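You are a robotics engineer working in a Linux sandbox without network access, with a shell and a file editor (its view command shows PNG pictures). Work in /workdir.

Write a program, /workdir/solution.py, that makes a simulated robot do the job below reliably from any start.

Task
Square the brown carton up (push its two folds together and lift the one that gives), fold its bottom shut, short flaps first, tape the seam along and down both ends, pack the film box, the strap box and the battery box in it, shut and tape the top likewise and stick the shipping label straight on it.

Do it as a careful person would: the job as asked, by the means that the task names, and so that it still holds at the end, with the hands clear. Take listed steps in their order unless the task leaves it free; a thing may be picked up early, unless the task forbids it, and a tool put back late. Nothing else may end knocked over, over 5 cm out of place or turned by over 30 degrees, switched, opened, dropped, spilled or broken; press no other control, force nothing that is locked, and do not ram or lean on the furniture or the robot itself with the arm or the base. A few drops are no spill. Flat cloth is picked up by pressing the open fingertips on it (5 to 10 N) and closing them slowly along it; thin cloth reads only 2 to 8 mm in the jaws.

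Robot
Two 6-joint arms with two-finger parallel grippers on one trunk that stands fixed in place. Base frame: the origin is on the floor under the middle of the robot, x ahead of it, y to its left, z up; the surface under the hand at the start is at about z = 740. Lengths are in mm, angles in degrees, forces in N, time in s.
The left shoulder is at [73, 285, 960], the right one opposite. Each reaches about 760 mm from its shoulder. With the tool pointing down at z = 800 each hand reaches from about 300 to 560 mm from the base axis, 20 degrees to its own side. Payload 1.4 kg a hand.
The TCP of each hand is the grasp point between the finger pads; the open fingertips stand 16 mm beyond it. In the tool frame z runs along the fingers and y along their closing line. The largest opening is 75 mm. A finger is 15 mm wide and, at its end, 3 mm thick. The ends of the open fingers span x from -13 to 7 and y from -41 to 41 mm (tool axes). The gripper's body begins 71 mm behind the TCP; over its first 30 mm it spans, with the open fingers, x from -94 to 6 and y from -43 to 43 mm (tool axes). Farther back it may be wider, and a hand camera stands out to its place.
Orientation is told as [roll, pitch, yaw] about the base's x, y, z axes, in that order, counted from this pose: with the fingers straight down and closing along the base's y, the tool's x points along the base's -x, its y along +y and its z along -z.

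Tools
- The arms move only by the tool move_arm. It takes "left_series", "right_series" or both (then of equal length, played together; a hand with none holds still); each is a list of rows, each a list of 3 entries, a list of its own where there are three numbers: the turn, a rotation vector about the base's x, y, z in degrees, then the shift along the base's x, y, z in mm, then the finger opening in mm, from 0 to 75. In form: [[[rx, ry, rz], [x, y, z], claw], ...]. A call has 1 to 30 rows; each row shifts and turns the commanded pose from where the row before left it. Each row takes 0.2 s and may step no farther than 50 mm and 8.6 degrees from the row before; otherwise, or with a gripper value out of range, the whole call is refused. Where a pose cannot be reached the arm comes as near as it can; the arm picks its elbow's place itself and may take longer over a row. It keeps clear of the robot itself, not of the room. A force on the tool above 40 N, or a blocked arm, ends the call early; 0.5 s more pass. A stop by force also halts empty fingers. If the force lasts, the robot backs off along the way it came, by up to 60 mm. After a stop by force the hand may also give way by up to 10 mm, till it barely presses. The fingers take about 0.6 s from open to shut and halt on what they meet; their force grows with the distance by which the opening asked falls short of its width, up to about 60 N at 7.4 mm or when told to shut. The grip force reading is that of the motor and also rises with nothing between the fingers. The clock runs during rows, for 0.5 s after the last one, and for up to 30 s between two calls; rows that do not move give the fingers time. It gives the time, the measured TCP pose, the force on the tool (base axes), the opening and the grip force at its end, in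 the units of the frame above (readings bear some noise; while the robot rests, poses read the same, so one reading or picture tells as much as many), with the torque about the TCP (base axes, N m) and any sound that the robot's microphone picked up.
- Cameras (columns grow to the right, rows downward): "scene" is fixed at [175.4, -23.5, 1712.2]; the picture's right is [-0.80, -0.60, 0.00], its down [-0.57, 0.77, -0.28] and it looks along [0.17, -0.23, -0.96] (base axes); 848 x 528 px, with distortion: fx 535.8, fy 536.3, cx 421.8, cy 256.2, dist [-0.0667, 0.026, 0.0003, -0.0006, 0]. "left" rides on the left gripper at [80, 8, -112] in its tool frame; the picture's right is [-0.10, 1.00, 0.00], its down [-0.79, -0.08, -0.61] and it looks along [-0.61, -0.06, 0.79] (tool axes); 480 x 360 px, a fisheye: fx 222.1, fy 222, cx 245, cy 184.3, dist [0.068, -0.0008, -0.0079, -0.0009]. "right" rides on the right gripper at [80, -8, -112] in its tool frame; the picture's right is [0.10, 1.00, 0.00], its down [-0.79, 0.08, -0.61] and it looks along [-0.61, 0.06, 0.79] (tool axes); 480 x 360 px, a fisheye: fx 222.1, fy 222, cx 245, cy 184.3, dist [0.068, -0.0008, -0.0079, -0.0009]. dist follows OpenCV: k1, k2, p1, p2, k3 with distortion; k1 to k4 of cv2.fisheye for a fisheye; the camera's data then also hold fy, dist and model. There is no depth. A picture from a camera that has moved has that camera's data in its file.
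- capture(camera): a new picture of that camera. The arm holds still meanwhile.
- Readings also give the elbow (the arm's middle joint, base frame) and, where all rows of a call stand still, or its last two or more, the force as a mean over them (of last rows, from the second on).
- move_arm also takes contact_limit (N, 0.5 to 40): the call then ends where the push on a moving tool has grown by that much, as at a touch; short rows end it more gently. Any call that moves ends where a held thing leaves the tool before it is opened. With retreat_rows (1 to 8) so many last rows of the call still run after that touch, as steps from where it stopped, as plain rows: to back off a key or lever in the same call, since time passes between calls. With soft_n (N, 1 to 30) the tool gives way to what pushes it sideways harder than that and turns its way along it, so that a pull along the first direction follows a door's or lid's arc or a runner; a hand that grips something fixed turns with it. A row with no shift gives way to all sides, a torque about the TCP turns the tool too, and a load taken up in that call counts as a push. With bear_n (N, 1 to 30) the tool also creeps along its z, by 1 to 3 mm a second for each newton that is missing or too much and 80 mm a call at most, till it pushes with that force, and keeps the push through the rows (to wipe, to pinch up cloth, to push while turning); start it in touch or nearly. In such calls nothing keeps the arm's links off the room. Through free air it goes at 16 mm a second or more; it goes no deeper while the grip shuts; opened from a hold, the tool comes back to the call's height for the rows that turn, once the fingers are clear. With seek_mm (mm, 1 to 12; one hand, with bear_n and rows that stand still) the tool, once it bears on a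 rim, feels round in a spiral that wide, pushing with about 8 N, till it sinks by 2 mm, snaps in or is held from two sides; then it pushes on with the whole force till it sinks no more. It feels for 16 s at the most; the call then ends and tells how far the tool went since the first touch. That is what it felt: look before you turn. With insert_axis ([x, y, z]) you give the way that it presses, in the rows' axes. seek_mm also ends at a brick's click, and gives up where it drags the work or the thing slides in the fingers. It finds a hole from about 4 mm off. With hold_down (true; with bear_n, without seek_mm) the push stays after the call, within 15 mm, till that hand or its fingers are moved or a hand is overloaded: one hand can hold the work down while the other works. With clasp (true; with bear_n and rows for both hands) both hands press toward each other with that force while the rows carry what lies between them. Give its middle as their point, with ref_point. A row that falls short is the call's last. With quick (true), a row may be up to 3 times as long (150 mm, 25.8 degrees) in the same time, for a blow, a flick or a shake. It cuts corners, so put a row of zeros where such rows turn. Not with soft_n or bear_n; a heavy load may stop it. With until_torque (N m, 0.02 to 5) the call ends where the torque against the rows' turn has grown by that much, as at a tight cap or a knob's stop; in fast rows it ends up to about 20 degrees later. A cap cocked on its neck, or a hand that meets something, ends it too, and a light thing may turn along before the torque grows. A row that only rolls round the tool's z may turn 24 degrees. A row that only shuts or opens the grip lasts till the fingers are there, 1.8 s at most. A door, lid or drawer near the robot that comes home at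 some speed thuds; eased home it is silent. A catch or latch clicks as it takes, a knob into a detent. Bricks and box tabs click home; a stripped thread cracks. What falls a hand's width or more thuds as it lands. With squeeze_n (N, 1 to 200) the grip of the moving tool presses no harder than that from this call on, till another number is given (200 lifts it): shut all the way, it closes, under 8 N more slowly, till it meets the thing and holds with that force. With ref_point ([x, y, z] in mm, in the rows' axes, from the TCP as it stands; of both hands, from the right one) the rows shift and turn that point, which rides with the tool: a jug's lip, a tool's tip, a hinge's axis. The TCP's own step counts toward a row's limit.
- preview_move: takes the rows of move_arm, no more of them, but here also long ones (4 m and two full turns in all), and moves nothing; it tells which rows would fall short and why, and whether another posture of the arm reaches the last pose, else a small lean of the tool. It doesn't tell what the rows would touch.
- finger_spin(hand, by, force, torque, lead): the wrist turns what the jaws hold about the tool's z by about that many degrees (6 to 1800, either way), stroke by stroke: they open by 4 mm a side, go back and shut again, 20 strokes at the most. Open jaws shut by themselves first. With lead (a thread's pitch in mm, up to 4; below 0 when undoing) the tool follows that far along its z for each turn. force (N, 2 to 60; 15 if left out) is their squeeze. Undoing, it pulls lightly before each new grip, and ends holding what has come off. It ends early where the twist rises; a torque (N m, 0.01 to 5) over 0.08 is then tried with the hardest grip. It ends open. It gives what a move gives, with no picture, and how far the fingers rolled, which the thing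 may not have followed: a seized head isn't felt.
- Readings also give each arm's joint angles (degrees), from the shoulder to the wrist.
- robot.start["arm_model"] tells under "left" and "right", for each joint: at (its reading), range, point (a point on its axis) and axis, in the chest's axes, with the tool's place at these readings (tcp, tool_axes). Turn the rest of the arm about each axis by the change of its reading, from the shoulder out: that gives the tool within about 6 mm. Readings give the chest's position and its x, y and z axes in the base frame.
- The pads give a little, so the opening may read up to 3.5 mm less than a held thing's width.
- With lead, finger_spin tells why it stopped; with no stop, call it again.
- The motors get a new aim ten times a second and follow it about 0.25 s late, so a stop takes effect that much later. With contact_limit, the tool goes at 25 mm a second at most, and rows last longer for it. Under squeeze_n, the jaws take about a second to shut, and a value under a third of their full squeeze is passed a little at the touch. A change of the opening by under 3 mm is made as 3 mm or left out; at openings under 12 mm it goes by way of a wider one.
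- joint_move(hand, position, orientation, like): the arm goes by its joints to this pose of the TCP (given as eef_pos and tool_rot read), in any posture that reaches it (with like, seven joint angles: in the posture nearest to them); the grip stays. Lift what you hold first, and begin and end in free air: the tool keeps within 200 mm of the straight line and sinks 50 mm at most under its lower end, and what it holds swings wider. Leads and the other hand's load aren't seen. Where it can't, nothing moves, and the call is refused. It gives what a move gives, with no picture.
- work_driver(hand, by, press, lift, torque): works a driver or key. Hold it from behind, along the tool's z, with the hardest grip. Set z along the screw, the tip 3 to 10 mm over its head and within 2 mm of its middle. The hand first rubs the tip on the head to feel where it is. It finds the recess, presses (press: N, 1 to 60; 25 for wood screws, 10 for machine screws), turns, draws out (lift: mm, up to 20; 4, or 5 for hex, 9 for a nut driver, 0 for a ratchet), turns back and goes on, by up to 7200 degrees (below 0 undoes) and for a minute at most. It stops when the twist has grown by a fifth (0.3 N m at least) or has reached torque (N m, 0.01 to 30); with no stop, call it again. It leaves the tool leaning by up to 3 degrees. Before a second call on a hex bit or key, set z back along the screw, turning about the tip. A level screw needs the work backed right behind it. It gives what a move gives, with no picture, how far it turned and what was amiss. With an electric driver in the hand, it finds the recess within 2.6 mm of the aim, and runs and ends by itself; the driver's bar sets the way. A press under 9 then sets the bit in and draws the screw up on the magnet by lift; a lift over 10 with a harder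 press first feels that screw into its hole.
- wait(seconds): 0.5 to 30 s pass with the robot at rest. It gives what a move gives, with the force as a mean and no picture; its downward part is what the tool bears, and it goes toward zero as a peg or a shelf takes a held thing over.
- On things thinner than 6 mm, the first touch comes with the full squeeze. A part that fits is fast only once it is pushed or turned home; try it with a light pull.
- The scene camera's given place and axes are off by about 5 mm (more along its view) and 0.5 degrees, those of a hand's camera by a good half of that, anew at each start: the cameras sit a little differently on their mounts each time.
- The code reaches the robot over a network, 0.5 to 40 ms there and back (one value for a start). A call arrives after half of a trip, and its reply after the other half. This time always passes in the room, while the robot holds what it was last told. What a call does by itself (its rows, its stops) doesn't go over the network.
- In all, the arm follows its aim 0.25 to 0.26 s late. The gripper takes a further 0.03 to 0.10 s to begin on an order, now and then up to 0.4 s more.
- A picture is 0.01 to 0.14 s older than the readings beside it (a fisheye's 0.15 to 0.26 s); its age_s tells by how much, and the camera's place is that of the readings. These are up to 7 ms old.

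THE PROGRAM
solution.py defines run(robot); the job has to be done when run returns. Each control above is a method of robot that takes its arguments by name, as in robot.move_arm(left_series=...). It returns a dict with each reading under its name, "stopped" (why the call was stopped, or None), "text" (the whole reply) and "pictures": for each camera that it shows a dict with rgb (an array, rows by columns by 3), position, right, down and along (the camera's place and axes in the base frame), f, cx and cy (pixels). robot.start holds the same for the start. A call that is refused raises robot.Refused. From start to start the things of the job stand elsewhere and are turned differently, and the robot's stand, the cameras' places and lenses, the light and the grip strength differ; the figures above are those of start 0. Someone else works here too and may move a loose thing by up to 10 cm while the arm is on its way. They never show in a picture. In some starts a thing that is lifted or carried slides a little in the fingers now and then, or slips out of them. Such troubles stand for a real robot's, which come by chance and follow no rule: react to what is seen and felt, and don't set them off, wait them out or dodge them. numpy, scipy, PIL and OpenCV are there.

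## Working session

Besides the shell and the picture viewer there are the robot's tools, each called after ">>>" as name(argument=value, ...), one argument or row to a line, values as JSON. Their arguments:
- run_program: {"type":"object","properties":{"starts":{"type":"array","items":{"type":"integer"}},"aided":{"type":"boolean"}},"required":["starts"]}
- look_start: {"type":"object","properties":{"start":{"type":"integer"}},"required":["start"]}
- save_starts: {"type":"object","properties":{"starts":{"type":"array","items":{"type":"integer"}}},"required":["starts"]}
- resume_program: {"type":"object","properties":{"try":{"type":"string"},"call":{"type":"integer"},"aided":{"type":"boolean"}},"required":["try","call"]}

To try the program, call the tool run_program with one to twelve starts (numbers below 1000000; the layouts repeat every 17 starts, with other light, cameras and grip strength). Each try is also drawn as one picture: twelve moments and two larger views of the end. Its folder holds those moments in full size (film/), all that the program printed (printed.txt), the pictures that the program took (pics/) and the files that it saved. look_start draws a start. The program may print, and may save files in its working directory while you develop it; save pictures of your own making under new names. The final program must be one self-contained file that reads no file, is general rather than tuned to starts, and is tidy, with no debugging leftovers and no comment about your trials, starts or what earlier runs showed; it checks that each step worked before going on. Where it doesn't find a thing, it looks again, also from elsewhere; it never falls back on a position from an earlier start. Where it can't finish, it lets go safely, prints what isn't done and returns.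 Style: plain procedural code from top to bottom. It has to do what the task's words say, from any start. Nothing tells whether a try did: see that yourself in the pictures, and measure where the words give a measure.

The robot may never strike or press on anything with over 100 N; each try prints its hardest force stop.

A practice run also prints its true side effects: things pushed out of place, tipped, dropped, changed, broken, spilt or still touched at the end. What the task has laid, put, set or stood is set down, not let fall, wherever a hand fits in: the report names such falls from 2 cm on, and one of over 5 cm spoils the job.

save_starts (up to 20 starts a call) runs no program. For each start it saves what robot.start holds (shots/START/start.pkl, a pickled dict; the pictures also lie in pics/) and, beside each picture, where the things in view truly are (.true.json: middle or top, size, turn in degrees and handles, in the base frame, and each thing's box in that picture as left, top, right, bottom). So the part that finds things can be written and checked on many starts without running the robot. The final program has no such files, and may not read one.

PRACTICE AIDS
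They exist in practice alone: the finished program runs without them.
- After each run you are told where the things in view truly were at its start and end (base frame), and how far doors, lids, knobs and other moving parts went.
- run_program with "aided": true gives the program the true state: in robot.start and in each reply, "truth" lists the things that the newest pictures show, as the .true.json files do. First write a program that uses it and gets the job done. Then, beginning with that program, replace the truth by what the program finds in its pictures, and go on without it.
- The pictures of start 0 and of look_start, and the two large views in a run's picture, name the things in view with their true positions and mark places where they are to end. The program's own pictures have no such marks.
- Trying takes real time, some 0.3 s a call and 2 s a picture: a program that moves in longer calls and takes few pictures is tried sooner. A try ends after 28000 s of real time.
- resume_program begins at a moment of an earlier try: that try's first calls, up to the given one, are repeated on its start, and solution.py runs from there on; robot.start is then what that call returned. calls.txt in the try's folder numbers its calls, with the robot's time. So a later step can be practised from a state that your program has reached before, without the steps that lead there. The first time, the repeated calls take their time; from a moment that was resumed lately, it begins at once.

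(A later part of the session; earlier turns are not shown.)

```bash
cd /workdir/w; cat core.py
```

```text
"""Squares a carton up, shuts and tapes its bottom, packs three boxes, shuts and tapes its top, and labels it.

The arms are soft, so all moves are planned on a model of their joints: the command leads the wanted pose by what load
and friction will take from it, and a push is made by commanding the give that belongs to that force. Arms and cameras
are calibrated first, on the flat carton and the table's edges. Things are found by fitting coloured solids to pictures.
Each of the STEPS at the end looks first and raises Trouble if it has not worked; run() then lets go and does it again.

Lengths are in mm, angles in degrees and forces in N.
A place is (x, y, yaw). The carton's own y runs along its seam, the tape gun's own x from its handle to its roller.
A waypoint is (position, rotation matrix, wrench that the tool exerts, finger opening or None to keep it).
A shape is a list of layers (colour, convex solids), of which a later one hides an earlier one.
"""
from contextlib import suppress
from itertools import chain, product

import cv2
import numpy as np
from scipy.spatial.transform import Rotation


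class State:
    """What the program knows about the robot and the job.

    robot, reply, heard    the robot, its last reply, and the sounds that it has heard
    arm, errors, teal      the calibration: each arm's model, each camera's errors, and the table's colour in it
    aim, sent              each hand's last waypoint, and the pose that was commanded for it
    last, drag             each arm's last planned joint angles, and which way their friction acts
    claw, load             each hand's commanded opening, and the weight and centre of what it carries
    height, parking        the height at which hands cross the table, and where they wait
    edges, work            the table's near, far, right and left edge, and the place at which the carton is shut
    carton, shape, bare    the carton's place, the shape in which it was last seen, and the table that showed within it
    angle                  the angle between its side walls and the table, while it lies
    hinge, flaps           the height of its upper flaps' creases, and how far these flaps are folded in
    caught                 whether the short flaps may have caught on the long ones
    springy                the side (1 left, -1 right, 0 none) whose short flap springs back above level
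    things, lies, glanced  the places of the loose things, how each lies, and where a hand's camera last saw it
    gun_home, gun_astray   where the tape gun belongs, and whether it may lie elsewhere
    hub                    how broad the gun's hub looked when it was taken
    fetched, label_roll    the box that is being packed, and the roll of the left hand while it holds the label
    """


class Trouble(Exception):
    """Something is not as it should be."""


def check(condition, trouble):
    if not condition:
        raise Trouble(trouble)


S = State()
HANDS = ('left', 'right')
SIDE = {'left': 1, 'right': -1}
TABLE, TABLE_SIZE = 740.0, (695, 1195)
HALF_WIDTH, HALF_LENGTH = 79, 114  # of the squared carton
BOTTOM_UP, UPRIGHT = TABLE + 177, TABLE + 106  # heights of its upper creases; bottom up it stands on its open flaps
LID, FEEDER, HANDLE = UPRIGHT + 2, TABLE + 75, TABLE + 29  # heights of its shut top, the label, and the gun's handle


# ------------------------------------------------------------------ geometry
def vec(*a):
    return np.array(a, float)


def unit(v):
    return np.asarray(v, float) / np.linalg.norm(v)


def sin(a):
    return np.sin(np.radians(a))


def cos(a):
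    return np.cos(np.radians(a))


def atan(y, x):
    return np.degrees(np.arctan2(y, x))


def turned(v):
    return Rotation.from_rotvec(np.radians(v)).as_matrix()


def turn_of(R):
    return np.degrees(Rotation.from_matrix(R).as_rotvec())


def Rx(a):
    return np.array([[1, 0, 0], [0, cos(a), -sin(a)], [0, sin(a), cos(a)]])


def Ry(a):
    return np.array([[cos(a), 0, sin(a)], [0, 1, 0], [-sin(a), 0, cos(a)]])


def Rz(a):
    return np.array([[cos(a), -sin(a), 0], [sin(a), cos(a), 0], [0, 0, 1]])


UP = vec(0, 0, 1)
DOWN = np.diag([-1.0, 1, -1])


def rpy(roll, pitch, yaw=0):
    """The tool's axes for an orientation as the robot tells it."""
    return Rz(yaw) @ Ry(pitch) @ Rx(roll) @ DOWN


def frame(z, x=None, y=None):
    """The axes with this z, and with their x or y as near as can be to the given one."""
    z = unit(z)
    x = np.cross(y, z) if x is None else np.asarray(x, float)
    x = unit(x - z * (x @ z))
    return np.array([x, np.cross(z, x), z]).T


# ------------------------------------------------------------------ the arms
Q_LOW = vec(-148, -88, 2, -88, 2, -118)
Q_HIGH = vec(173, 118, 175, 88, 178, 118)
WRIST = vec(44, 0, 166.3)
UPPER, FORE, BEND = 264.0, np.hypot(245, 60), atan(60, 245)
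FLANGE = np.array([[0, 0, 1.0], [0, 1, 0], [-1, 0, 0]])
STIFFNESS = vec(80, 80, 80, 10, 10, 10)  # N m per radian
FRICTION = vec(0.36, 1.2, 1.05, 1.05, 1.05, 1.05)  # degrees by which each joint trails
FLEX = 0.35  # mm per N that the joints' readings do not show


def arm_model(h, errors=np.zeros(12)):
    """An arm's place, its tilt and its joints' zeros, given how these differ from the drawing."""
    return vec(60, 300 * SIDE[h], 960) + errors[:3], turned(errors[3:6]), errors[6:12]


DRAWING = {h: arm_model(h) for h in HANDS}


def links(h, q, arm=None):
    """Points on the six joints' axes, those axes, and the tool's pose."""
    base, tilt, zeros = arm or S.arm[h]
    s, q = -SIDE[h], q + zeros
    Z = tilt @ Rz(s * q[0])
    shoulder = base + Z @ vec(20, 0, 0)
    elbow = shoulder + Z @ Ry(q[1]) @ vec(0, 0, UPPER)
    knuckle = elbow + Z @ Ry(q[1] + q[2] - 90) @ vec(245, 0, 60)
    R4 = Z @ Ry(q[1] + q[2] - 90 + q[3])
    wrist = knuckle + 74 * R4[:, 0]
    R = R4 @ Rz(SIDE[h] * (q[4] - 90)) @ Rx(s * q[5]) @ FLANGE
    points = np.array([base, shoulder, elbow, knuckle, wrist, wrist])
    axes = np.array([s * Z[:, 2], Z[:, 1], Z[:, 1], Z[:, 1], SIDE[h] * R4[:, 2], s * R[:, 2]])
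    return points, axes, wrist + R @ WRIST, R


def fk(h, q, arm=None):
    return links(h, q, arm)[2:]


def ik(h, p, R):
    """Joint angles for a pose, and how many degrees they keep from their ends."""
    base, tilt, zeros = S.arm[h]
    s = -SIDE[h]
    W = (p - R @ WRIST - base) @ tilt
    a = atan(W[1], W[0])
    local = Rz(-a) @ tilt.T @ R
    d = local[:, 2]
    side = np.degrees(np.arcsin(np.clip(d[1], -1, 1)))
    dip = (atan(-d[2], d[0]) + 120) % 360 - 120
    u, v = np.hypot(W[0], W[1]) - 20 - 74 * cos(dip), W[2] + 74 * sin(dip)
    D = np.hypot(u, v)
    inner = np.degrees(np.arccos(np.clip((UPPER ** 2 + FORE ** 2 - D * D) / (2 * UPPER * FORE), -1, 1)))
    lift = np.degrees(np.arccos(np.clip((UPPER ** 2 + D * D - FORE ** 2) / (2 * UPPER * D), -1, 1)))
    q2, q3 = atan(u, v) - lift, 180 - inner + BEND
    M = (Ry(dip) @ Rz(side)).T @ local @ FLANGE.T
    q = vec(s * a, q2, q3, dip - (q2 + q3 - 90), 90 + SIDE[h] * side, s * atan(M[2, 1], M[1, 1])) - zeros
    return q, min((q - Q_LOW).min(), (Q_HIGH - q).min(), (UPPER + FORE - D) * 0.8)


def margin(h, way):
    return ik(h, way[0], way[1])[1]


def azimuth(h, p):
    return atan(p[1] - 300 * SIDE[h], p[0] - 60)


def eased(h, way, heading=None):
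    """The waypoint, with the fingers leaning outward, or toward the heading, as far as its reach asks."""
    axis = Rz(azimuth(h, way[0]) if heading is None else heading) @ vec(0, -1, 0)
    leaning = [(way[0], turned(axis * a) @ way[1], *way[2:]) for a in range(0, 60, 4)]
    return next((w for w in leaning if margin(h, w) > 4), max(leaning, key=lambda w: margin(h, w)))


def give(h, q, wrench):
    """How far the soft joints yield (degrees) while the tool exerts a wrench about its TCP."""
    points, axes, p, R = links(h, q)
    moments = np.cross((p - points) / 1000, wrench[:3]) + wrench[3:]
    return np.degrees((axes * moments).sum(1) / STIFFNESS)


def read_pose(h):
    """A hand's pose as the robot reads it."""
    return np.array(S.reply[h + '_eef_pos']), rpy(*S.reply[h + '_tool_rot'])


def pose(h):
    """A hand's pose by the calibrated model."""
    return fk(h, joints(h))


def joints(h):
    return np.array(S.reply[h + '_joint angles'])[[0, 1, 3, 4, 5, 6]]


def width(h):
    return S.reply[h + '_width']


def at(p, R, point=(0, 0, 0), push=(0, 0, 0), claw=None):
    """A waypoint: the tool's point (tool axes) is at p and pushes with that force."""
    arm, push = R @ vec(*point), vec(*push)
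    return vec(*p) - arm + FLEX * push, R, np.r_[push, np.cross(arm / 1000, push)], claw


def tip(p, R, push=(0, 0, 0), claw=None, side=0):
    """A waypoint for the fingertips, or with side for one of them."""
    return at(p, R, (0, side, 16), push, claw)


def start_arms(robot):
    S.robot, S.reply, S.arm = robot, robot.start, dict(DRAWING)
    S.sent, S.aim, S.drag, S.claw, S.load, S.last = {}, {}, {}, {}, {}, {}
    S.height, S.heard = 1010, []
    for h in HANDS:
        S.claw[h], S.load[h] = float(np.clip(width(h), 0, 75)), None
        take_reading(h)


def take_reading(h):
    S.sent[h], S.aim[h] = read_pose(h), (*pose(h), np.zeros(6), None)
    S.drag[h], S.last[h] = np.zeros(6), joints(h)


def command(h, q, wrench):
    """The pose to ask for, so that the arm comes to q against its load and its joints' friction."""
    if S.load[h] is not None:
        weight, centre = S.load[h]
        wrench = wrench + np.r_[weight * UP, np.cross(fk(h, q)[1] @ centre / 1000, weight * UP)]
    q = q + give(h, q, wrench)
    S.drag[h] = np.clip(S.drag[h] + (q - S.last[h]) * 5, -1, 1)
    S.last[h] = q
    q = q + S.drag[h] * FRICTION
    q[2] = max(q[2], BEND + 6)
    return fk(h, np.clip(q, Q_LOW + 0.5, Q_HIGH - 0.5), DRAWING[h])


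def start_afresh(h):
    """After a stop the commanded pose is not known exactly, so it is set anew to where the hand is."""
    take_reading(h)
    p, R = command(h, joints(h), np.zeros(6))
    angles = Rotation.from_matrix(R @ DOWN).as_euler('xyz', degrees=True)
    with suppress(S.robot.Refused):
        S.reply = S.robot.joint_move(hand=h, position=p.tolist(), orientation=angles.tolist(),
                                     like=S.reply[h + '_joint angles'])
        S.sent[h] = (p, R)


def softness(h, way, direction):
    """By how many mm the hand gives for each newton with which it pushes."""
    q = ik(h, *way[:2])[0]
    return np.linalg.norm(fk(h, q + give(h, q, np.r_[direction, 0, 0, 0]))[0] - fk(h, q)[0])


def rows_needed(a, b, speed, turn):
    far = max(np.linalg.norm(b[0] - a[0]) / speed, np.linalg.norm(turn_of(b[1] @ a[1].T)) / turn)
    return max(1, int(np.ceil(far - 1e-6)))


def between(a, b, t):
    return a[0] + (b[0] - a[0]) * t, turned(turn_of(b[1] @ a[1].T) * t) @ a[1]


def move(speed=30, turn=6, rest=0, swing=False, options={}, **ways):
    """Takes each hand through its waypoints, in straight lines or (swing) by its joints.
    Speed and turn are per row."""
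    ways = {h: [w] if isinstance(w, tuple) else list(w) for h, w in ways.items()}
    rows = {h: [] for h in ways}
    sent = dict(S.sent)
    for k in range(max(map(len, ways.values()))):
        goal = {h: w[min(k, len(w) - 1)] for h, w in ways.items()}
        ends = {h: (ik(h, *S.aim[h][:2])[0], ik(h, *goal[h][:2])[0]) for h in ways}
        n = max(rows_needed(S.aim[h], goal[h], speed, turn) for h in ways)
        if swing:
            n = max([n] + [int(abs(b - a).max() / turn) for a, b in ends.values()])
        for h in ways:
            S.claw[h] = S.claw[h] if goal[h][3] is None else float(goal[h][3])
            if margin(h, goal[h]) < -1: print('UNREACH', h, goal[h][0].round(), ends[h][1].round())  # DEV
        for t in np.arange(1, n + 1) / n:
            step = {}
            for h in ways:
                a, b = ends[h]
                q = a + (b - a) * t if swing else ik(h, *between(S.aim[h], goal[h], t))[0]
                step[h] = command(h, q, S.aim[h][2] + (goal[h][2] - S.aim[h][2]) * t)
            parts = max(rows_needed(sent[h], step[h], 48, 8.3) for h in ways)
            for h in ways:
                rows[h] += [(*between(sent[h], step[h], (i + 1) / parts), S.claw[h]) for i in range(parts)]
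            sent.update(step)
        S.aim.update(goal)
    for h in ways:
        rows[h] += rows[h][-1:] * rest
    play(rows, options)


def play(rows, options):
    """Sends rows of poses to the robot, as steps and in calls of the allowed length."""
    for first in range(0, max(map(len, rows.values())), 30):
        series, sent = {}, dict(S.sent)
        for h in rows:
            series[h + '_series'] = []
            for p, R, claw in rows[h][first:first + 30]:
                series[h + '_series'].append([turn_of(R @ sent[h][1].T).tolist(), (p - sent[h][0]).tolist(), claw])
                sent[h] = (p, R)
        S.reply, S.sent = S.robot.move_arm(**series, **options), sent
        S.heard += [line for line in S.reply['text'].split('\n') if line.startswith('heard')]
        if S.reply['stopped'] or 'out of reach' in S.reply['text']:
            print('STOP', str(S.reply['stopped'] or [l for l in S.reply['text'].split('\n') if 'out of reach' in l]).replace('stopped in ', '').split('(the readings')[0].split('; the commanded')[0])  # DEV
            for h in HANDS:
                start_afresh(h)
            raise Trouble('an arm was stopped on its way')


def raised(h, way):
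    return eased(h, (vec(*way[0][:2], max(way[0][2], S.height)), way[1], np.zeros(6), None))


def travel(speed=20, **ways):
    """Up, across above everything on the table, and down to the waypoint."""
    low = {h: raised(h, S.aim[h]) for h in ways if S.aim[h][0][2] < S.height - 5}
    high = {h: (*raised(h, w)[:3], w[3]) for h, w in ways.items()}
    if low:
        move(speed=35, **low)
    move(speed=45, turn=8, swing=True, **high)
    if any(w[0][2] < S.height for w in ways.values()):
        move(speed=speed, **ways)


def grip(rest=2, **claws):
    """Opens or shuts the fingers. If a stop halts them, they are told once more."""
    with suppress(Trouble):
        return move(rest=rest, **{h: (*S.aim[h][:3], claw) for h, claw in claws.items()})
    move(rest=rest, **{h: S.aim[h] for h in claws})


def shifted(h, d, claw=None):
    return S.aim[h][0] + d, S.aim[h][1], np.zeros(6), claw


def wait(seconds):
    S.reply = S.robot.wait(seconds=seconds)


def fingertips(h):
    p, R = pose(h)
    return p + 16 * R[:, 2]


def together(*steps):
    """Turns a row of steps for both hands into each hand's waypoints."""
    return {h: [step[h] for step in steps] for h in steps[0]}
```

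```bash
cd /workdir/w; sed -n 1,480p job.py
```

```text
from see import *  # DEV
from dbg import *  # DEV


# ------------------------------------------------------------------ looking round
GLANCES = {'left': [((330, -30, 910), (0, -40, -120)), ((390, 90, 980), (30, -10, -40)),
                    ((430, 170, 900), (-30, -50, 0)), ((420, 230, 920), (-50, 30, 30)),
                    ((350, -240, 950), (-40, 30, 30))],
           'right': [((480, -360, 900), (-50, -40, 110)), ((320, -190, 930), (-10, 20, 110)),
                     ((400, -450, 940), (-10, 0, 20)), ((380, -290, 920), (50, 30, -70)),
                     ((410, 20, 980), (20, -20, -60))]}


def outward(h, heading, radius, z, lean):
    """A hand at this heading and radius from its arm's base, its fingers leaning outward."""
    return eased(h, at(vec(60, 300 * SIDE[h], z) + Rz(heading) @ vec(radius, 0, 0), rpy(0, -lean, heading)))


def parking(h, eye):
    """The heading and radius at which an arm hides least of the work from the scene camera."""
    work = np.vstack([block(range(300, 601, 50), range(-650, 301, 50), (760,)),
                      block(range(300, 551, 25), range(-425, -49, 25), (745, 950))])
    rays = (work - eye) / np.linalg.norm(work - eye, axis=1, keepdims=True)

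    def hidden(way):
        P = np.vstack([links(h, ik(h, *way[:2])[0])[0][1:5], way[0]])
        balls = np.vstack([np.linspace(a, b, 6) for a, b in zip(P, P[1:])]) - eye
        return np.sum(np.linalg.norm(np.cross(rays[:, None], balls), axis=2).min(1) < 85)

    headings = SIDE[h] * vec(100, 80, 120, 60, 40, 20, 0, -20, -40)
    return min(product(headings, (260, 190)), key=lambda p: hidden(outward(h, *p, 1070, 25)))


def park(*hands):
    ways = {h: outward(h, *S.parking[h], 1070, 25) for h in hands or HANDS}
    ways = {h: way for h, way in ways.items() if np.linalg.norm(S.aim[h][0] - way[0]) > 1}
    if ways:
        travel(**ways)
        for h in ways: np.linalg.norm(lag(h)) > 12 and print('PARKLAG', h, I(lag(h)))  # DEV


def glance(h):
    move(rest=2, **{h: S.aim[h]})
    return take(h)


def views(*spots):
    """The scene camera's picture, then one from a hand over each of the spots."""
    park()
    yield take('scene')
    for h, spot in spots:
        travel(**{h: outward(h, azimuth(h, spot), 230, 1070, 18)})
        pic = glance(h)
        park(h)
        yield pic


def without(pic, name):
    """The picture with a thing blanked out, if its place is known."""
    if name not in S.things:
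        return pic
    mask = np.zeros(pic['tones'].shape[:2])
    for solid in chain(*[solids for colour, solids in SHAPES[name][S.lies[name]]]):
        cv2.fillConvexPoly(mask, cv2.convexHull(project(pic, frame_of(S.things[name])(solid)).astype(np.int32)), 1)
    return dict(pic, tones=np.where(cv2.dilate(mask, np.ones((11, 11)))[..., None], np.float32(9), pic['tones']))


def spot(pic, name, lie, near, reach, turn):
    """Locates a loose thing. The label is hidden from the search for the box that has its colour."""
    return locate(without(pic, 'label') if name == 'strap box' else pic, SHAPES[name][lie], near, reach, turn)


def find(*names):
    """Looks for loose things all over the table, and notes where and how they lie.
    A hand's camera sees them best right below it, so it looks there first."""
    best = dict.fromkeys(names, 0.38)
    spots = [('left', (480, 100)), ('right', (460, -560)), ('right', (480, -100)), ('left', (480, 400))]
    for pic in views(*(spots[1:2] + spots if names == ('tape gun',) else spots)):
        below = [] if pic['camera'] == 'scene' else [(pic['position'] * (1, 1, 0), 280)]
        for name, area in product(names, below + [(vec(480, -150, 0), 550)]):
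            if best[name] >= 0.64:
                continue
            fits = {lie: spot(pic, name, lie, *area, 90 if name in BOXES else 180) for lie in SHAPES[name]}
            lie, (place, quality) = max(fits.items(), key=lambda f: f[1][1])
            if name in BOXES and np.hypot(*(place - S.things.get(name, place))[:2]) > 250:
                quality -= 0.2
            versus(name, place, quality, pic, lie * (lie != 'face up') + ' below' * (area[1] < 500))  # DEV
            contradicts = best[name] > 0.38 and lie != S.lies[name]
            if on_table(place) and quality > best[name] + 0.15 * contradicts:
                best[name], S.things[name], S.lies[name] = quality, place, lie
        if min(best.values()) >= 0.64:
            return
    for name in names:
        check(best[name] > 0.38, 'the %s is nowhere to be seen' % name)


def still_there(h, name):
    """Looks at a thing from the hand that is about to take it, or else from afar, and notes where it is now.
    It is still there if it is where it was expected, or where the last such look showed it."""
    expected, way, pic = S.things[name], S.aim[h], glance(h)
    place, quality = spot(pic, name, S.lies[name], expected, 120, 36)
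    versus(name, place, quality, pic)  # DEV
    if quality > 0.35:
        S.things[name] = place
    else:
        find(name)
        travel(**{h: way})
    known, S.glanced[name] = (expected, S.glanced.get(name, expected)), S.things[name]
    return any((abs(S.things[name] - p) < (15, 15, 10)).all() for p in known)


def bare(pic):
    """The part of the carton's outline in which the picture shows bare table."""
    z, radius = extent(S.shape)
    view = plan_view(pic, vec(*S.carton[:2], z), radius * 1.5 + 70, 2)
    return coloured(view['tones'], 'table')[paint(view, S.shape, S.carton) > 0].mean()


def see_carton(shapes):
    """Finds the carton again, and tells the key of the shape that suits it best.
    If another shape suits nearly as well in another place, a second view decides. The hands' cameras see it
    too obliquely to place it well, so the scene camera has the last word on that."""
    pics = (without(pic, 'tape gun') for pic in views(('right', S.carton), ('left', S.carton)))
    fits, scene = [(0.45, None, None)], next(pics)
    for pic in chain([scene], pics):
        for reach, turn in ((40, 12), (220, 48)):
            if fits[0][0] < 0.74:
                fits += [(*locate(pic, shape, S.carton, reach, turn)[::-1], key) for key, shape in shapes.items()]
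                fits.sort(key=lambda f: -f[0])
        if fits[0][2] is not None: versus('carton', fits[0][1], fits[0][0], pic, fits[0][2], shapes)  # DEV
        if fits[0][0] > (0.7 if len(shapes) > 1 else 0.55):
            break
    quality, place, key = fits[0]
    check(key is not None, 'the carton is not to be seen as it should be')
    rivals = [f for f in fits if f[2] is not None and f[0] > quality - 0.08]
    if any(f[2] != key and np.hypot(*(f[1] - place)[:2]) > 15 for f in rivals):
        pic = next(pics, scene)
        print('   rivals', [(f[2], round(f[0], 2), round(fit(pic, shapes[f[2]], f[1], ())[1], 2)) for f in rivals])  # DEV
        quality, place, key = max(rivals, key=lambda f: f[0] + fit(pic, shapes[f[2]], f[1], ())[1])
    from_above, quality = fit(scene, shapes[key], place)
    S.carton, S.shape = from_above if quality > 0.25 else place, shapes[key]
    if abs(S.carton - place).max() > 3: print('   refined', I(S.carton), round(quality, 2))  # DEV
    S.bare = bare(scene)
    return key


def see_standing():
    see_carton({'standing': standing_carton(S.hinge, **S.flaps)})


def approach(**ways):
    """Brings hands close to the carton, and makes sure that it is still in its place."""
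    travel(**ways)
    more = bare(without(take('scene'), 'tape gun')) - S.bare
    if more > 0.015: print('   bare', round(S.bare, 3), round(more, 3))  # DEV
    check(more < 0.04, 'the carton has moved')


def packed():
    return not any(name in S.things for name in BOXES)


def holds(h, low, high):
    return low < width(h) < high


def lag(h):
    """How far the fingertips are from where they are meant to be."""
    return fingertips(h) - S.aim[h][0] - 16 * S.aim[h][1][:, 2]


def survey():
    """Calibrates arms and cameras on the flat carton and the table's edges."""
    S.parking = {h: parking(h, np.array(S.robot.start['pictures']['scene']['position'])) for h in HANDS}
    S.errors = {name: np.zeros(len(spread)) for name, spread in SPREAD.items()}
    S.edges = vec(-np.inf, np.inf, -np.inf, np.inf)
    for _ in range(2):
        see_carton({0: FLAT_CARTON})
    pics, before = [take('scene')], S.carton
    S.height = 940
    for h, ways in GLANCES.items():
        for p, angles in ways:
            travel(**{h: at(p, rpy(*angles), claw=0)})
            pics.append(glance(h))
        park(h)
    S.height = 1010
    see_carton({0: FLAT_CARTON})
    check(abs(S.carton - before).max() < 3, 'the carton has moved')
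    marks, disagreement = calibrate(pics, np.r_[before, table_edges(pics[0])])
    print('calibration', marks, disagreement)  # DEV
    S.carton, S.edges = marks[:3], marks[3:]
    for h in HANDS:
        S.aim[h] = (*pose(h), np.zeros(6), None)
    check(disagreement < 1, 'the cameras do not agree')


def find_things():
    find('label', 'tape gun', *BOXES)
    S.gun_home = S.things['tape gun']


# ------------------------------------------------------------------ keeping clear
# The low and the high corner of each thing's outline, and its height.
BOUNDS = {name: (-size[:2] / 2, size[:2] / 2, size[2]) for name, (colour, size) in BOXES.items()}
BOUNDS.update({'tape gun': ((-152, -60), (150, 62), 56), 'label': ((-57, -60), (85, 60), 75),
               'carton': ((-HALF_WIDTH, -HALF_LENGTH), (HALF_WIDTH, HALF_LENGTH), 181)})


def hand_balls(claw):
    """Balls (x, y, z, radius) that cover a hand, in its tool axes."""
    finger = (-3, 8, 6), (-15, -25, 10), (-35, -55, 18)
    fingers = [(x, s * (claw / 2 + 2), z, r) for x, z, r in finger for s in (1, -1)]
    body = [(x, y, -88, 18) for x in (-78, -44, -10) for y in (-27, 27)] + [(-44, 0, -130, 40), (-44, 0, -166, 45)]
    return np.array(fingers + body + [(40, 0, -122, 8), (80, 0, -112, 20)])


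def room(points, radii=0, handled='carton'):
    """The least distance of these balls from the things on the table, but for the one that is handled."""
    least = 200
    for name, place in dict(S.things, carton=S.carton).items():
        if name != handled:
            low, high, height = BOUNDS[name]
            local = (points - vec(*place[:2], TABLE)) @ Rz(place[2])
            beyond = local - np.clip(local, (*low, 0), (*high, height))
            least = min(least, (np.linalg.norm(beyond, axis=1) - radii).min())
    return least


def off_trunk(way):
    """By how many mm a hand keeps clear of the robot's trunk."""
    balls = hand_balls(0)
    x, y, z = (way[0] + balls[:, :3] @ way[1].T).T
    return np.max([x - balls[:, 3] - 172, abs(y) - 330, z - 1000], axis=0).min()


def leeway(h, way, handled='carton'):
    """How freely a hand takes up a waypoint: mm from things, or the like from the ends of its joints."""
    q, degrees = ik(h, *way[:2])
    balls = hand_balls(75 if way[3] is None else way[3])
    points = np.vstack([way[0] + balls[:, :3] @ way[1].T, links(h, q)[0][3]])
    return min(room(points, np.r_[balls[:, 3], 48], handled), 2 * degrees + 6, off_trunk(way))


# ------------------------------------------------------------------ squaring the carton up
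def backstop(place, push=0, down=0, up=0, lean=26):
    """The shut left fingers on the table, as a stop for the fold that stays down."""
    Z, p = Rz(place[2]), frame_of(place, TABLE)(-15, 120 + up * lean / 130, 1 + up)
    return eased('left', tip(p, Z @ rpy(-lean, -15), Z @ vec(0, -push, -down), 0), place[2])


def lifter(place, angle, push=0, out=0, up=0):
    """The shut right fingers against the fold that gives, when the side walls are at that angle."""
    Z, dip, lead = Rz(place[2]), angle * 0.6, np.interp(angle, (2, 10, 60, 75), (-2, 6, 6, 1))
    p = frame_of(place, TABLE)(-15, -109 - 150 * cos(angle) - out, 150 * sin(angle) + lead + up)
    R = Z @ rpy(np.interp(angle, (30, 75), (7, -5)), -15 - angle / 10)
    return eased('right', tip(p, R, Z @ vec(0, cos(dip), -sin(dip)) * push, 0), place[2])


def astride(place, angle, roll, up, across=0, claw=50):
    """The open right fingers astride the upper right fold."""
    R = Rz(place[2]) @ rpy(roll, -15)
    drop = claw * R[2, 1]
    y = -110 - 150 * cos(angle) + min(drop * cos(angle) / sin(angle), 10) + across
    p = frame_of(place, TABLE)(-15, y, 8 + 150 * sin(angle) - drop + up)
    return eased('right', tip(p, R, claw=claw, side=-claw / 2), place[2])


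def squaring_place():
    """Where the flat carton lies clear of the other things, with both hands reaching its folds."""
    outline = np.vstack([block((-126, 126), np.linspace(-260, 110, 12), (0,)),
                         block(np.linspace(-126, 126, 9), (-260, 110), (0,))])

    def merit(place):
        W = frame_of(place, TABLE)
        ways = [('left', backstop(place)), ('right', lifter(place, 2, out=20)),
                ('right', by_flap(W(-51, 0, 156), place[2], 35))]
        free = min(room(W(outline)) - 25, *[leeway(h, way) for h, way in ways], 12)
        return free - abs(place[1] + 150) / 40 - abs(place[2]) / 8

    x = np.clip(S.edges[0] + 270, 420, 445)
    return max((vec(x, y, yaw) for y in range(-100, -330, -10) for yaw in range(-20, 21, 5)), key=merit)


def slide_flat_carton(goal):
    """Presses the open right fingertips on the flat carton and draws it to the goal."""
    a, b = [frame_of(place, 750)(np.clip(310 - S.carton[0], 0, 40), -75, 0) for place in (S.carton, goal)]
    turn = goal[2] - S.carton[2]
    start = eased('right', tip(a, rpy(0, -8, azimuth('right', a) - turn / 2), claw=75))[1]
    drag = unit(b - a + 1e-3) * 4
    approach(right=eased('right', tip(a + 50 * UP, start, claw=75)))
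    move(speed=12, rest=2, right=[tip(a, start), tip(a, start, -9 * UP)])
    move(speed=15, turn=3, rest=2, right=[tip(a, start, drag - 9 * UP), tip(b, Rz(turn) @ start, drag - 9 * UP)])
    show('right')  # DEV
    move(speed=15, right=tip(b + 50 * UP, Rz(turn) @ start))
    S.carton = goal


def raise_fold(place):
    """Pushes the two folds together and lifts the one that gives. If the whole carton tilts instead, pushes harder.
    In a narrow gap the left fingers come down more upright."""
    lean = max((26, 18, 10), key=lambda angle: min(leeway('left', backstop(place, lean=angle)), 13))
    approach(left=backstop(place, up=55, lean=lean), right=lifter(place, 2, out=22, up=55))
    move(speed=12, left=backstop(place, up=14, lean=lean), right=lifter(place, 2, out=20, up=14))
    move(speed=3, rest=2, left=backstop(place, lean=lean), right=lifter(place, 2, out=20))
    print('lean', lean); show()  # DEV
    move(speed=6, turn=3, rest=2, left=[backstop(place, 3.5, 4, lean=lean), backstop(place, 7, 5)],
         right=[lifter(place, 2, 5), lifter(place, 2, 10)])
    show()  # DEV
    check(np.linalg.norm(fingertips('left') - fingertips('right')) > 335, 'it slips from between the fingers')
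    for hardest in (26, 30, 33):
        for angle, push in ((2, hardest), (10, hardest), (20, 16), (30, 12), (45, 8), (55, 7)):
            with suppress(Trouble):
                move(speed=6, turn=3, rest=1,
                     left=backstop(place, 0.7 * push, 3 + push / 5), right=lifter(place, angle, push))
            if angle in (10, 55): show()  # DEV
        if (fingertips('right') - S.aim['right'][0]) @ Rz(place[2])[:, 1] > -15:
            move(speed=6, turn=3, rest=3, left=backstop(place, 3, 4), right=lifter(place, 75, 5))
            move(speed=12, right=[lifter(place, 55), lifter(place, 35), lifter(place, 25, out=30, up=10)])
            return
        move(speed=8, rest=1, right=[lifter(place, 25, 8), lifter(place, 2, 5)])
    raise Trouble('the fold does not give')


def fold_over(place):
    """Folds the tube far over the other way and holds it there, so that it springs back to square."""
    W, Z = frame_of(place, TABLE), Rz(place[2])
    move(speed=20, right=[shifted('right', 70 * UP), astride(place, 25, 35, 75, -22, 72)])
    move(speed=12, rest=1, right=astride(place, 25, 35, 0, -22, 72))
    stages = (30, 35, 3, 0), (45, 35, 8, 10), (60, 32, 12, 15), (75, 30, 12, 15), (90, 30, 3, 15), (102, 28, -10, 10)
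    move(speed=10, rest=1, right=[astride(place, *stage) for stage in stages])
    move(speed=15, left=[eased('left', tip(W(-30, 200, 110), Z @ rpy(-40, -15))),
                         eased('left', tip(W(-80, 330, 170), Z @ rpy(-20, -15)))])
    stages = (115, 25, -12, 5), (130, 20, -12), (135, 15, -20)
    move(speed=8, rest=1, right=[astride(place, *stage) for stage in stages])
    wait(25)
    show('right'); shot('135')  # DEV
    stages = (130, 15, 5), (115, 15, 10, -5), (100, 15, 15, -10), (80, 25, 25, -25), (70, 25, 70, -45)
    move(speed=10, right=[astride(place, *stage) for stage in stages])


def square_up():
    shapes = {0: FLAT_CARTON, **{angle: lying_carton(angle) for angle in (20, 35, 50, 70, 80, 85, 90, 95, 100)}}
    goal, S.angle = squaring_place(), see_carton(shapes)
    print('squaring place', goal)  # DEV
    for _ in range(3):
        if S.angle == 0 and (abs(S.carton - goal) > (15, 12, 6)).any():
            slide_flat_carton(goal)
            S.angle = see_carton(shapes)
    if S.angle == 0:
        raise_fold(S.carton)
    elif S.angle < 80:
        approach(left=backstop(S.carton, up=55), right=astride(S.carton, 25, 35, 75, -22, 72))
        move(speed=5, rest=1, left=[backstop(S.carton), backstop(S.carton, 3, 4)])
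    if S.angle < 80:
        fold_over(S.carton)
        S.angle = see_carton(shapes)
    check(S.angle >= 80, 'it does not stay open')


def by_flap(hinge, yaw, slope, bend=None, claw=None):
    """The right hand on the long flap that has this hinge; at slope 90 it comes from above."""
    Q = Rz(yaw) @ Ry(slope)
    p = hinge - Rz(yaw) @ Ry(slope if bend is None else bend) @ vec(54, 0, 0)
    return at(p, frame(Q @ Rz(20)[:, 0], y=Q @ UP), claw=claw)


def stand_up():
    """Lifts the tube by its near upper flap and stands it on its far end."""
    S.hinge, S.flaps = BOTTOM_UP, dict(far=0, near=0, short=0)
    shapes = {'lying': lying_carton(S.angle), 'standing': standing_carton(S.hinge)}
    if see_carton(shapes) == 'standing':
        return
    find(*BOXES)
    S.work = goal = work_place()
    yaw = S.carton[2]
    print('work place', goal)  # DEV
    hinge = frame_of(S.carton, TABLE)(-51, -75 * cos(S.angle), 6 + 150 * sin(S.angle))
    way = by_flap(hinge, yaw, 35, 0, 75)
    approach(right=at(way[0] - 60 * way[1][:, 2] + 20 * UP, way[1], claw=75))
    move(speed=15, rest=1, right=way)
    for claw, bend, up in ((40, 5, 0), (24, 15, 4), (14, 25, 6), (0, 35, 8)):
        with suppress(Trouble):
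            move(rest=1, right=by_flap(hinge + up * UP, yaw, 35, bend, claw))
    grip(right=0)
    show('right')  # DEV
    check(holds('right', 1, 10), 'the flap is not in the fingers')

    def tilted(angle, up):
        foot = vec(goal[0] - HALF_WIDTH, goal[1], TABLE + up)
        return eased('right', by_flap(foot + Ry(angle) @ vec(TABLE - BOTTOM_UP, 0, 156), 0, 80), 0)

    S.height = 1070
    move(speed=15, turn=4, rest=2, right=[by_flap(hinge + 70 * UP, yaw, 55), tilted(68, 25)])
    S.carton = goal
    move(speed=10, rest=2, right=[tilted(69, 5), tilted(78, 5), tilted(86, 4)])
    show('right'); shot('stand')  # DEV
    grip(right=40)
    move(right=eased('right', shifted('right', -60 * S.aim['right'][1][:, 2])))
    check(see_carton(shapes) == 'standing', 'it has fallen back')


# ------------------------------------------------------------------ folding the flaps
def at_short_flap(h, place, inward, up, lean, claw=75, push=(0, 0)):
    """The inner of the open fingers at a short flap, the outer one outside its wall. It pushes inward and down."""
    p = frame_of(place, S.hinge - 4)(-10, SIDE[h] * (110 - inward), up)
    force, inner = -Rz(place[2]) @ vec(0, SIDE[h] * push[0], push[1]), -SIDE[h] * (claw / 2 + 2)
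    ways = [eased(h, tip(p, rpy(-SIDE[h] * (lean + more), -20, place[2]), force, claw, inner), place[2])
            for more in (0, 5, 10, 15)]
    return next((way for way in ways if margin(h, way) > 4), ways[-1])


def spread_long_flaps():
    """Pushes them apart from inside, so that the short flaps pass between them.
    The right fingers are open, which keeps the carton from turning."""
    def both(out, up, push=0):
        W, yaw, force = frame_of(S.carton, S.hinge), S.carton[2], Rz(S.carton[2]) @ vec(push, 0, 0)
        ways = [tip(W(-out, 27, up), rpy(-lean, -25, yaw), -force, 0) for lean in (35, 40, 45)]
        return dict(left=max(ways, key=lambda way: min(margin('left', way), 4)),
                    right=tip(W(out, 32, up), rpy(12, -25, yaw), force, 75))

    stand_at(S.work)
    approach(**both(48, 100))
    move(speed=10, rest=4, **together(both(48, 55), both(65, 55, 1), both(92, 50, 2.5)))
    show(); shot('spread')  # DEV
    move(speed=15, **together(both(48, 55), both(48, 100)))
    back_to_work_place()


def fold_short_flaps():
    """Folds both in at once, and squeezes them toward their walls so far that they spring back to level.
    One that a packed box stops early springs back farther and is noted. If both are stopped, they are held longer."""
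    def both(*stages):
        return together(*[{h: at_short_flap(h, S.carton, *stage) for h in HANDS} for stage in stages])

    def arc(angle, lean):
        return 54 * sin(angle), 54 * cos(angle), lean, 75, (1 + angle / 30) * vec(cos(angle), sin(angle))

    see_standing()
    if S.caught:
        spread_long_flaps()
    approach(**{h: at_short_flap(h, S.carton, -30, 100, 25) for h in HANDS})
    S.caught = True
    move(speed=15, **both((-25, 55, 25)))
    move(speed=10, **both((-5, 54, 25), arc(20, 25), arc(45, 25)))
    show()  # DEV
    if lag('left')[1] - lag('right')[1] > 35:
        move(speed=10, **both((-5, 54, 25), (-25, 55, 25), (-30, 100, 25)))
        raise Trouble('they catch on the long flaps')
    move(speed=10, **both(arc(70, 20), arc(95, 15), (40, -35, 12, 75, (0, 2))))
    show(); shot('arc')  # DEV
    move(speed=8, rest=2, options=dict(squeeze_n=16), **both((35, -38, 10, 50, (0, 2)), (20, -36, 8, 20, (0, 2))))
    wait(6)
    show(); shot('short')  # DEV
    astride_walls = lag('left')[1] - lag('right')[1] < 18 and min(map(width, HANDS)) > 10
    (least, side), (most, _) = sorted((90 + atan(36 - lag(h)[2], width(h)), h) for h in HANDS)
    print('   bent', round(least), side, round(most))  # DEV
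    if most < 140:
        wait(30)
    move(speed=15, options=dict(squeeze_n=200), **both((35, -30, 12, 60), (38, 10, 15), (20, 50, 20), (-10, 110, 25)))
    shot('rest')  # DEV
    check(astride_walls and least > (100 if packed() else 138) and most > 126, 'they do not go down far enough')
    S.flaps['short'], S.springy, S.caught = 90, SIDE[side] if least < 140 else 0, False


def on_short_flap(place, up, down=0):
    """The shut right fingers on the springy short flap, out of the far flap's sweep."""
    p = frame_of(place, S.hinge - 8)(-33, S.springy * 56, up)
    return eased('right', tip(p, rpy(0, -10, place[2]), -down * UP, 0))


def at_long_flap(place, side, angle, out=0, down=0, claw=None):
    """The left hand at the left corner of the far (side 1) or near long flap, folded in by that angle."""
    Q = Rz(place[2]) @ Ry(-side * angle)
    R = Q @ frame((0, -cos(8), -sin(8)), x=(0, sin(8), -cos(8)))
    corner = frame_of(place, S.hinge)(side * 77, 0, 0) + Q @ vec(0, 100, 58)
    return at(corner - out * R[:, 2], R, push=-down * UP, claw=claw)


def fold_long_flap(flap, side):
    """Takes a long flap by its corner and rolls it down. It springs back by less than half the way.
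```

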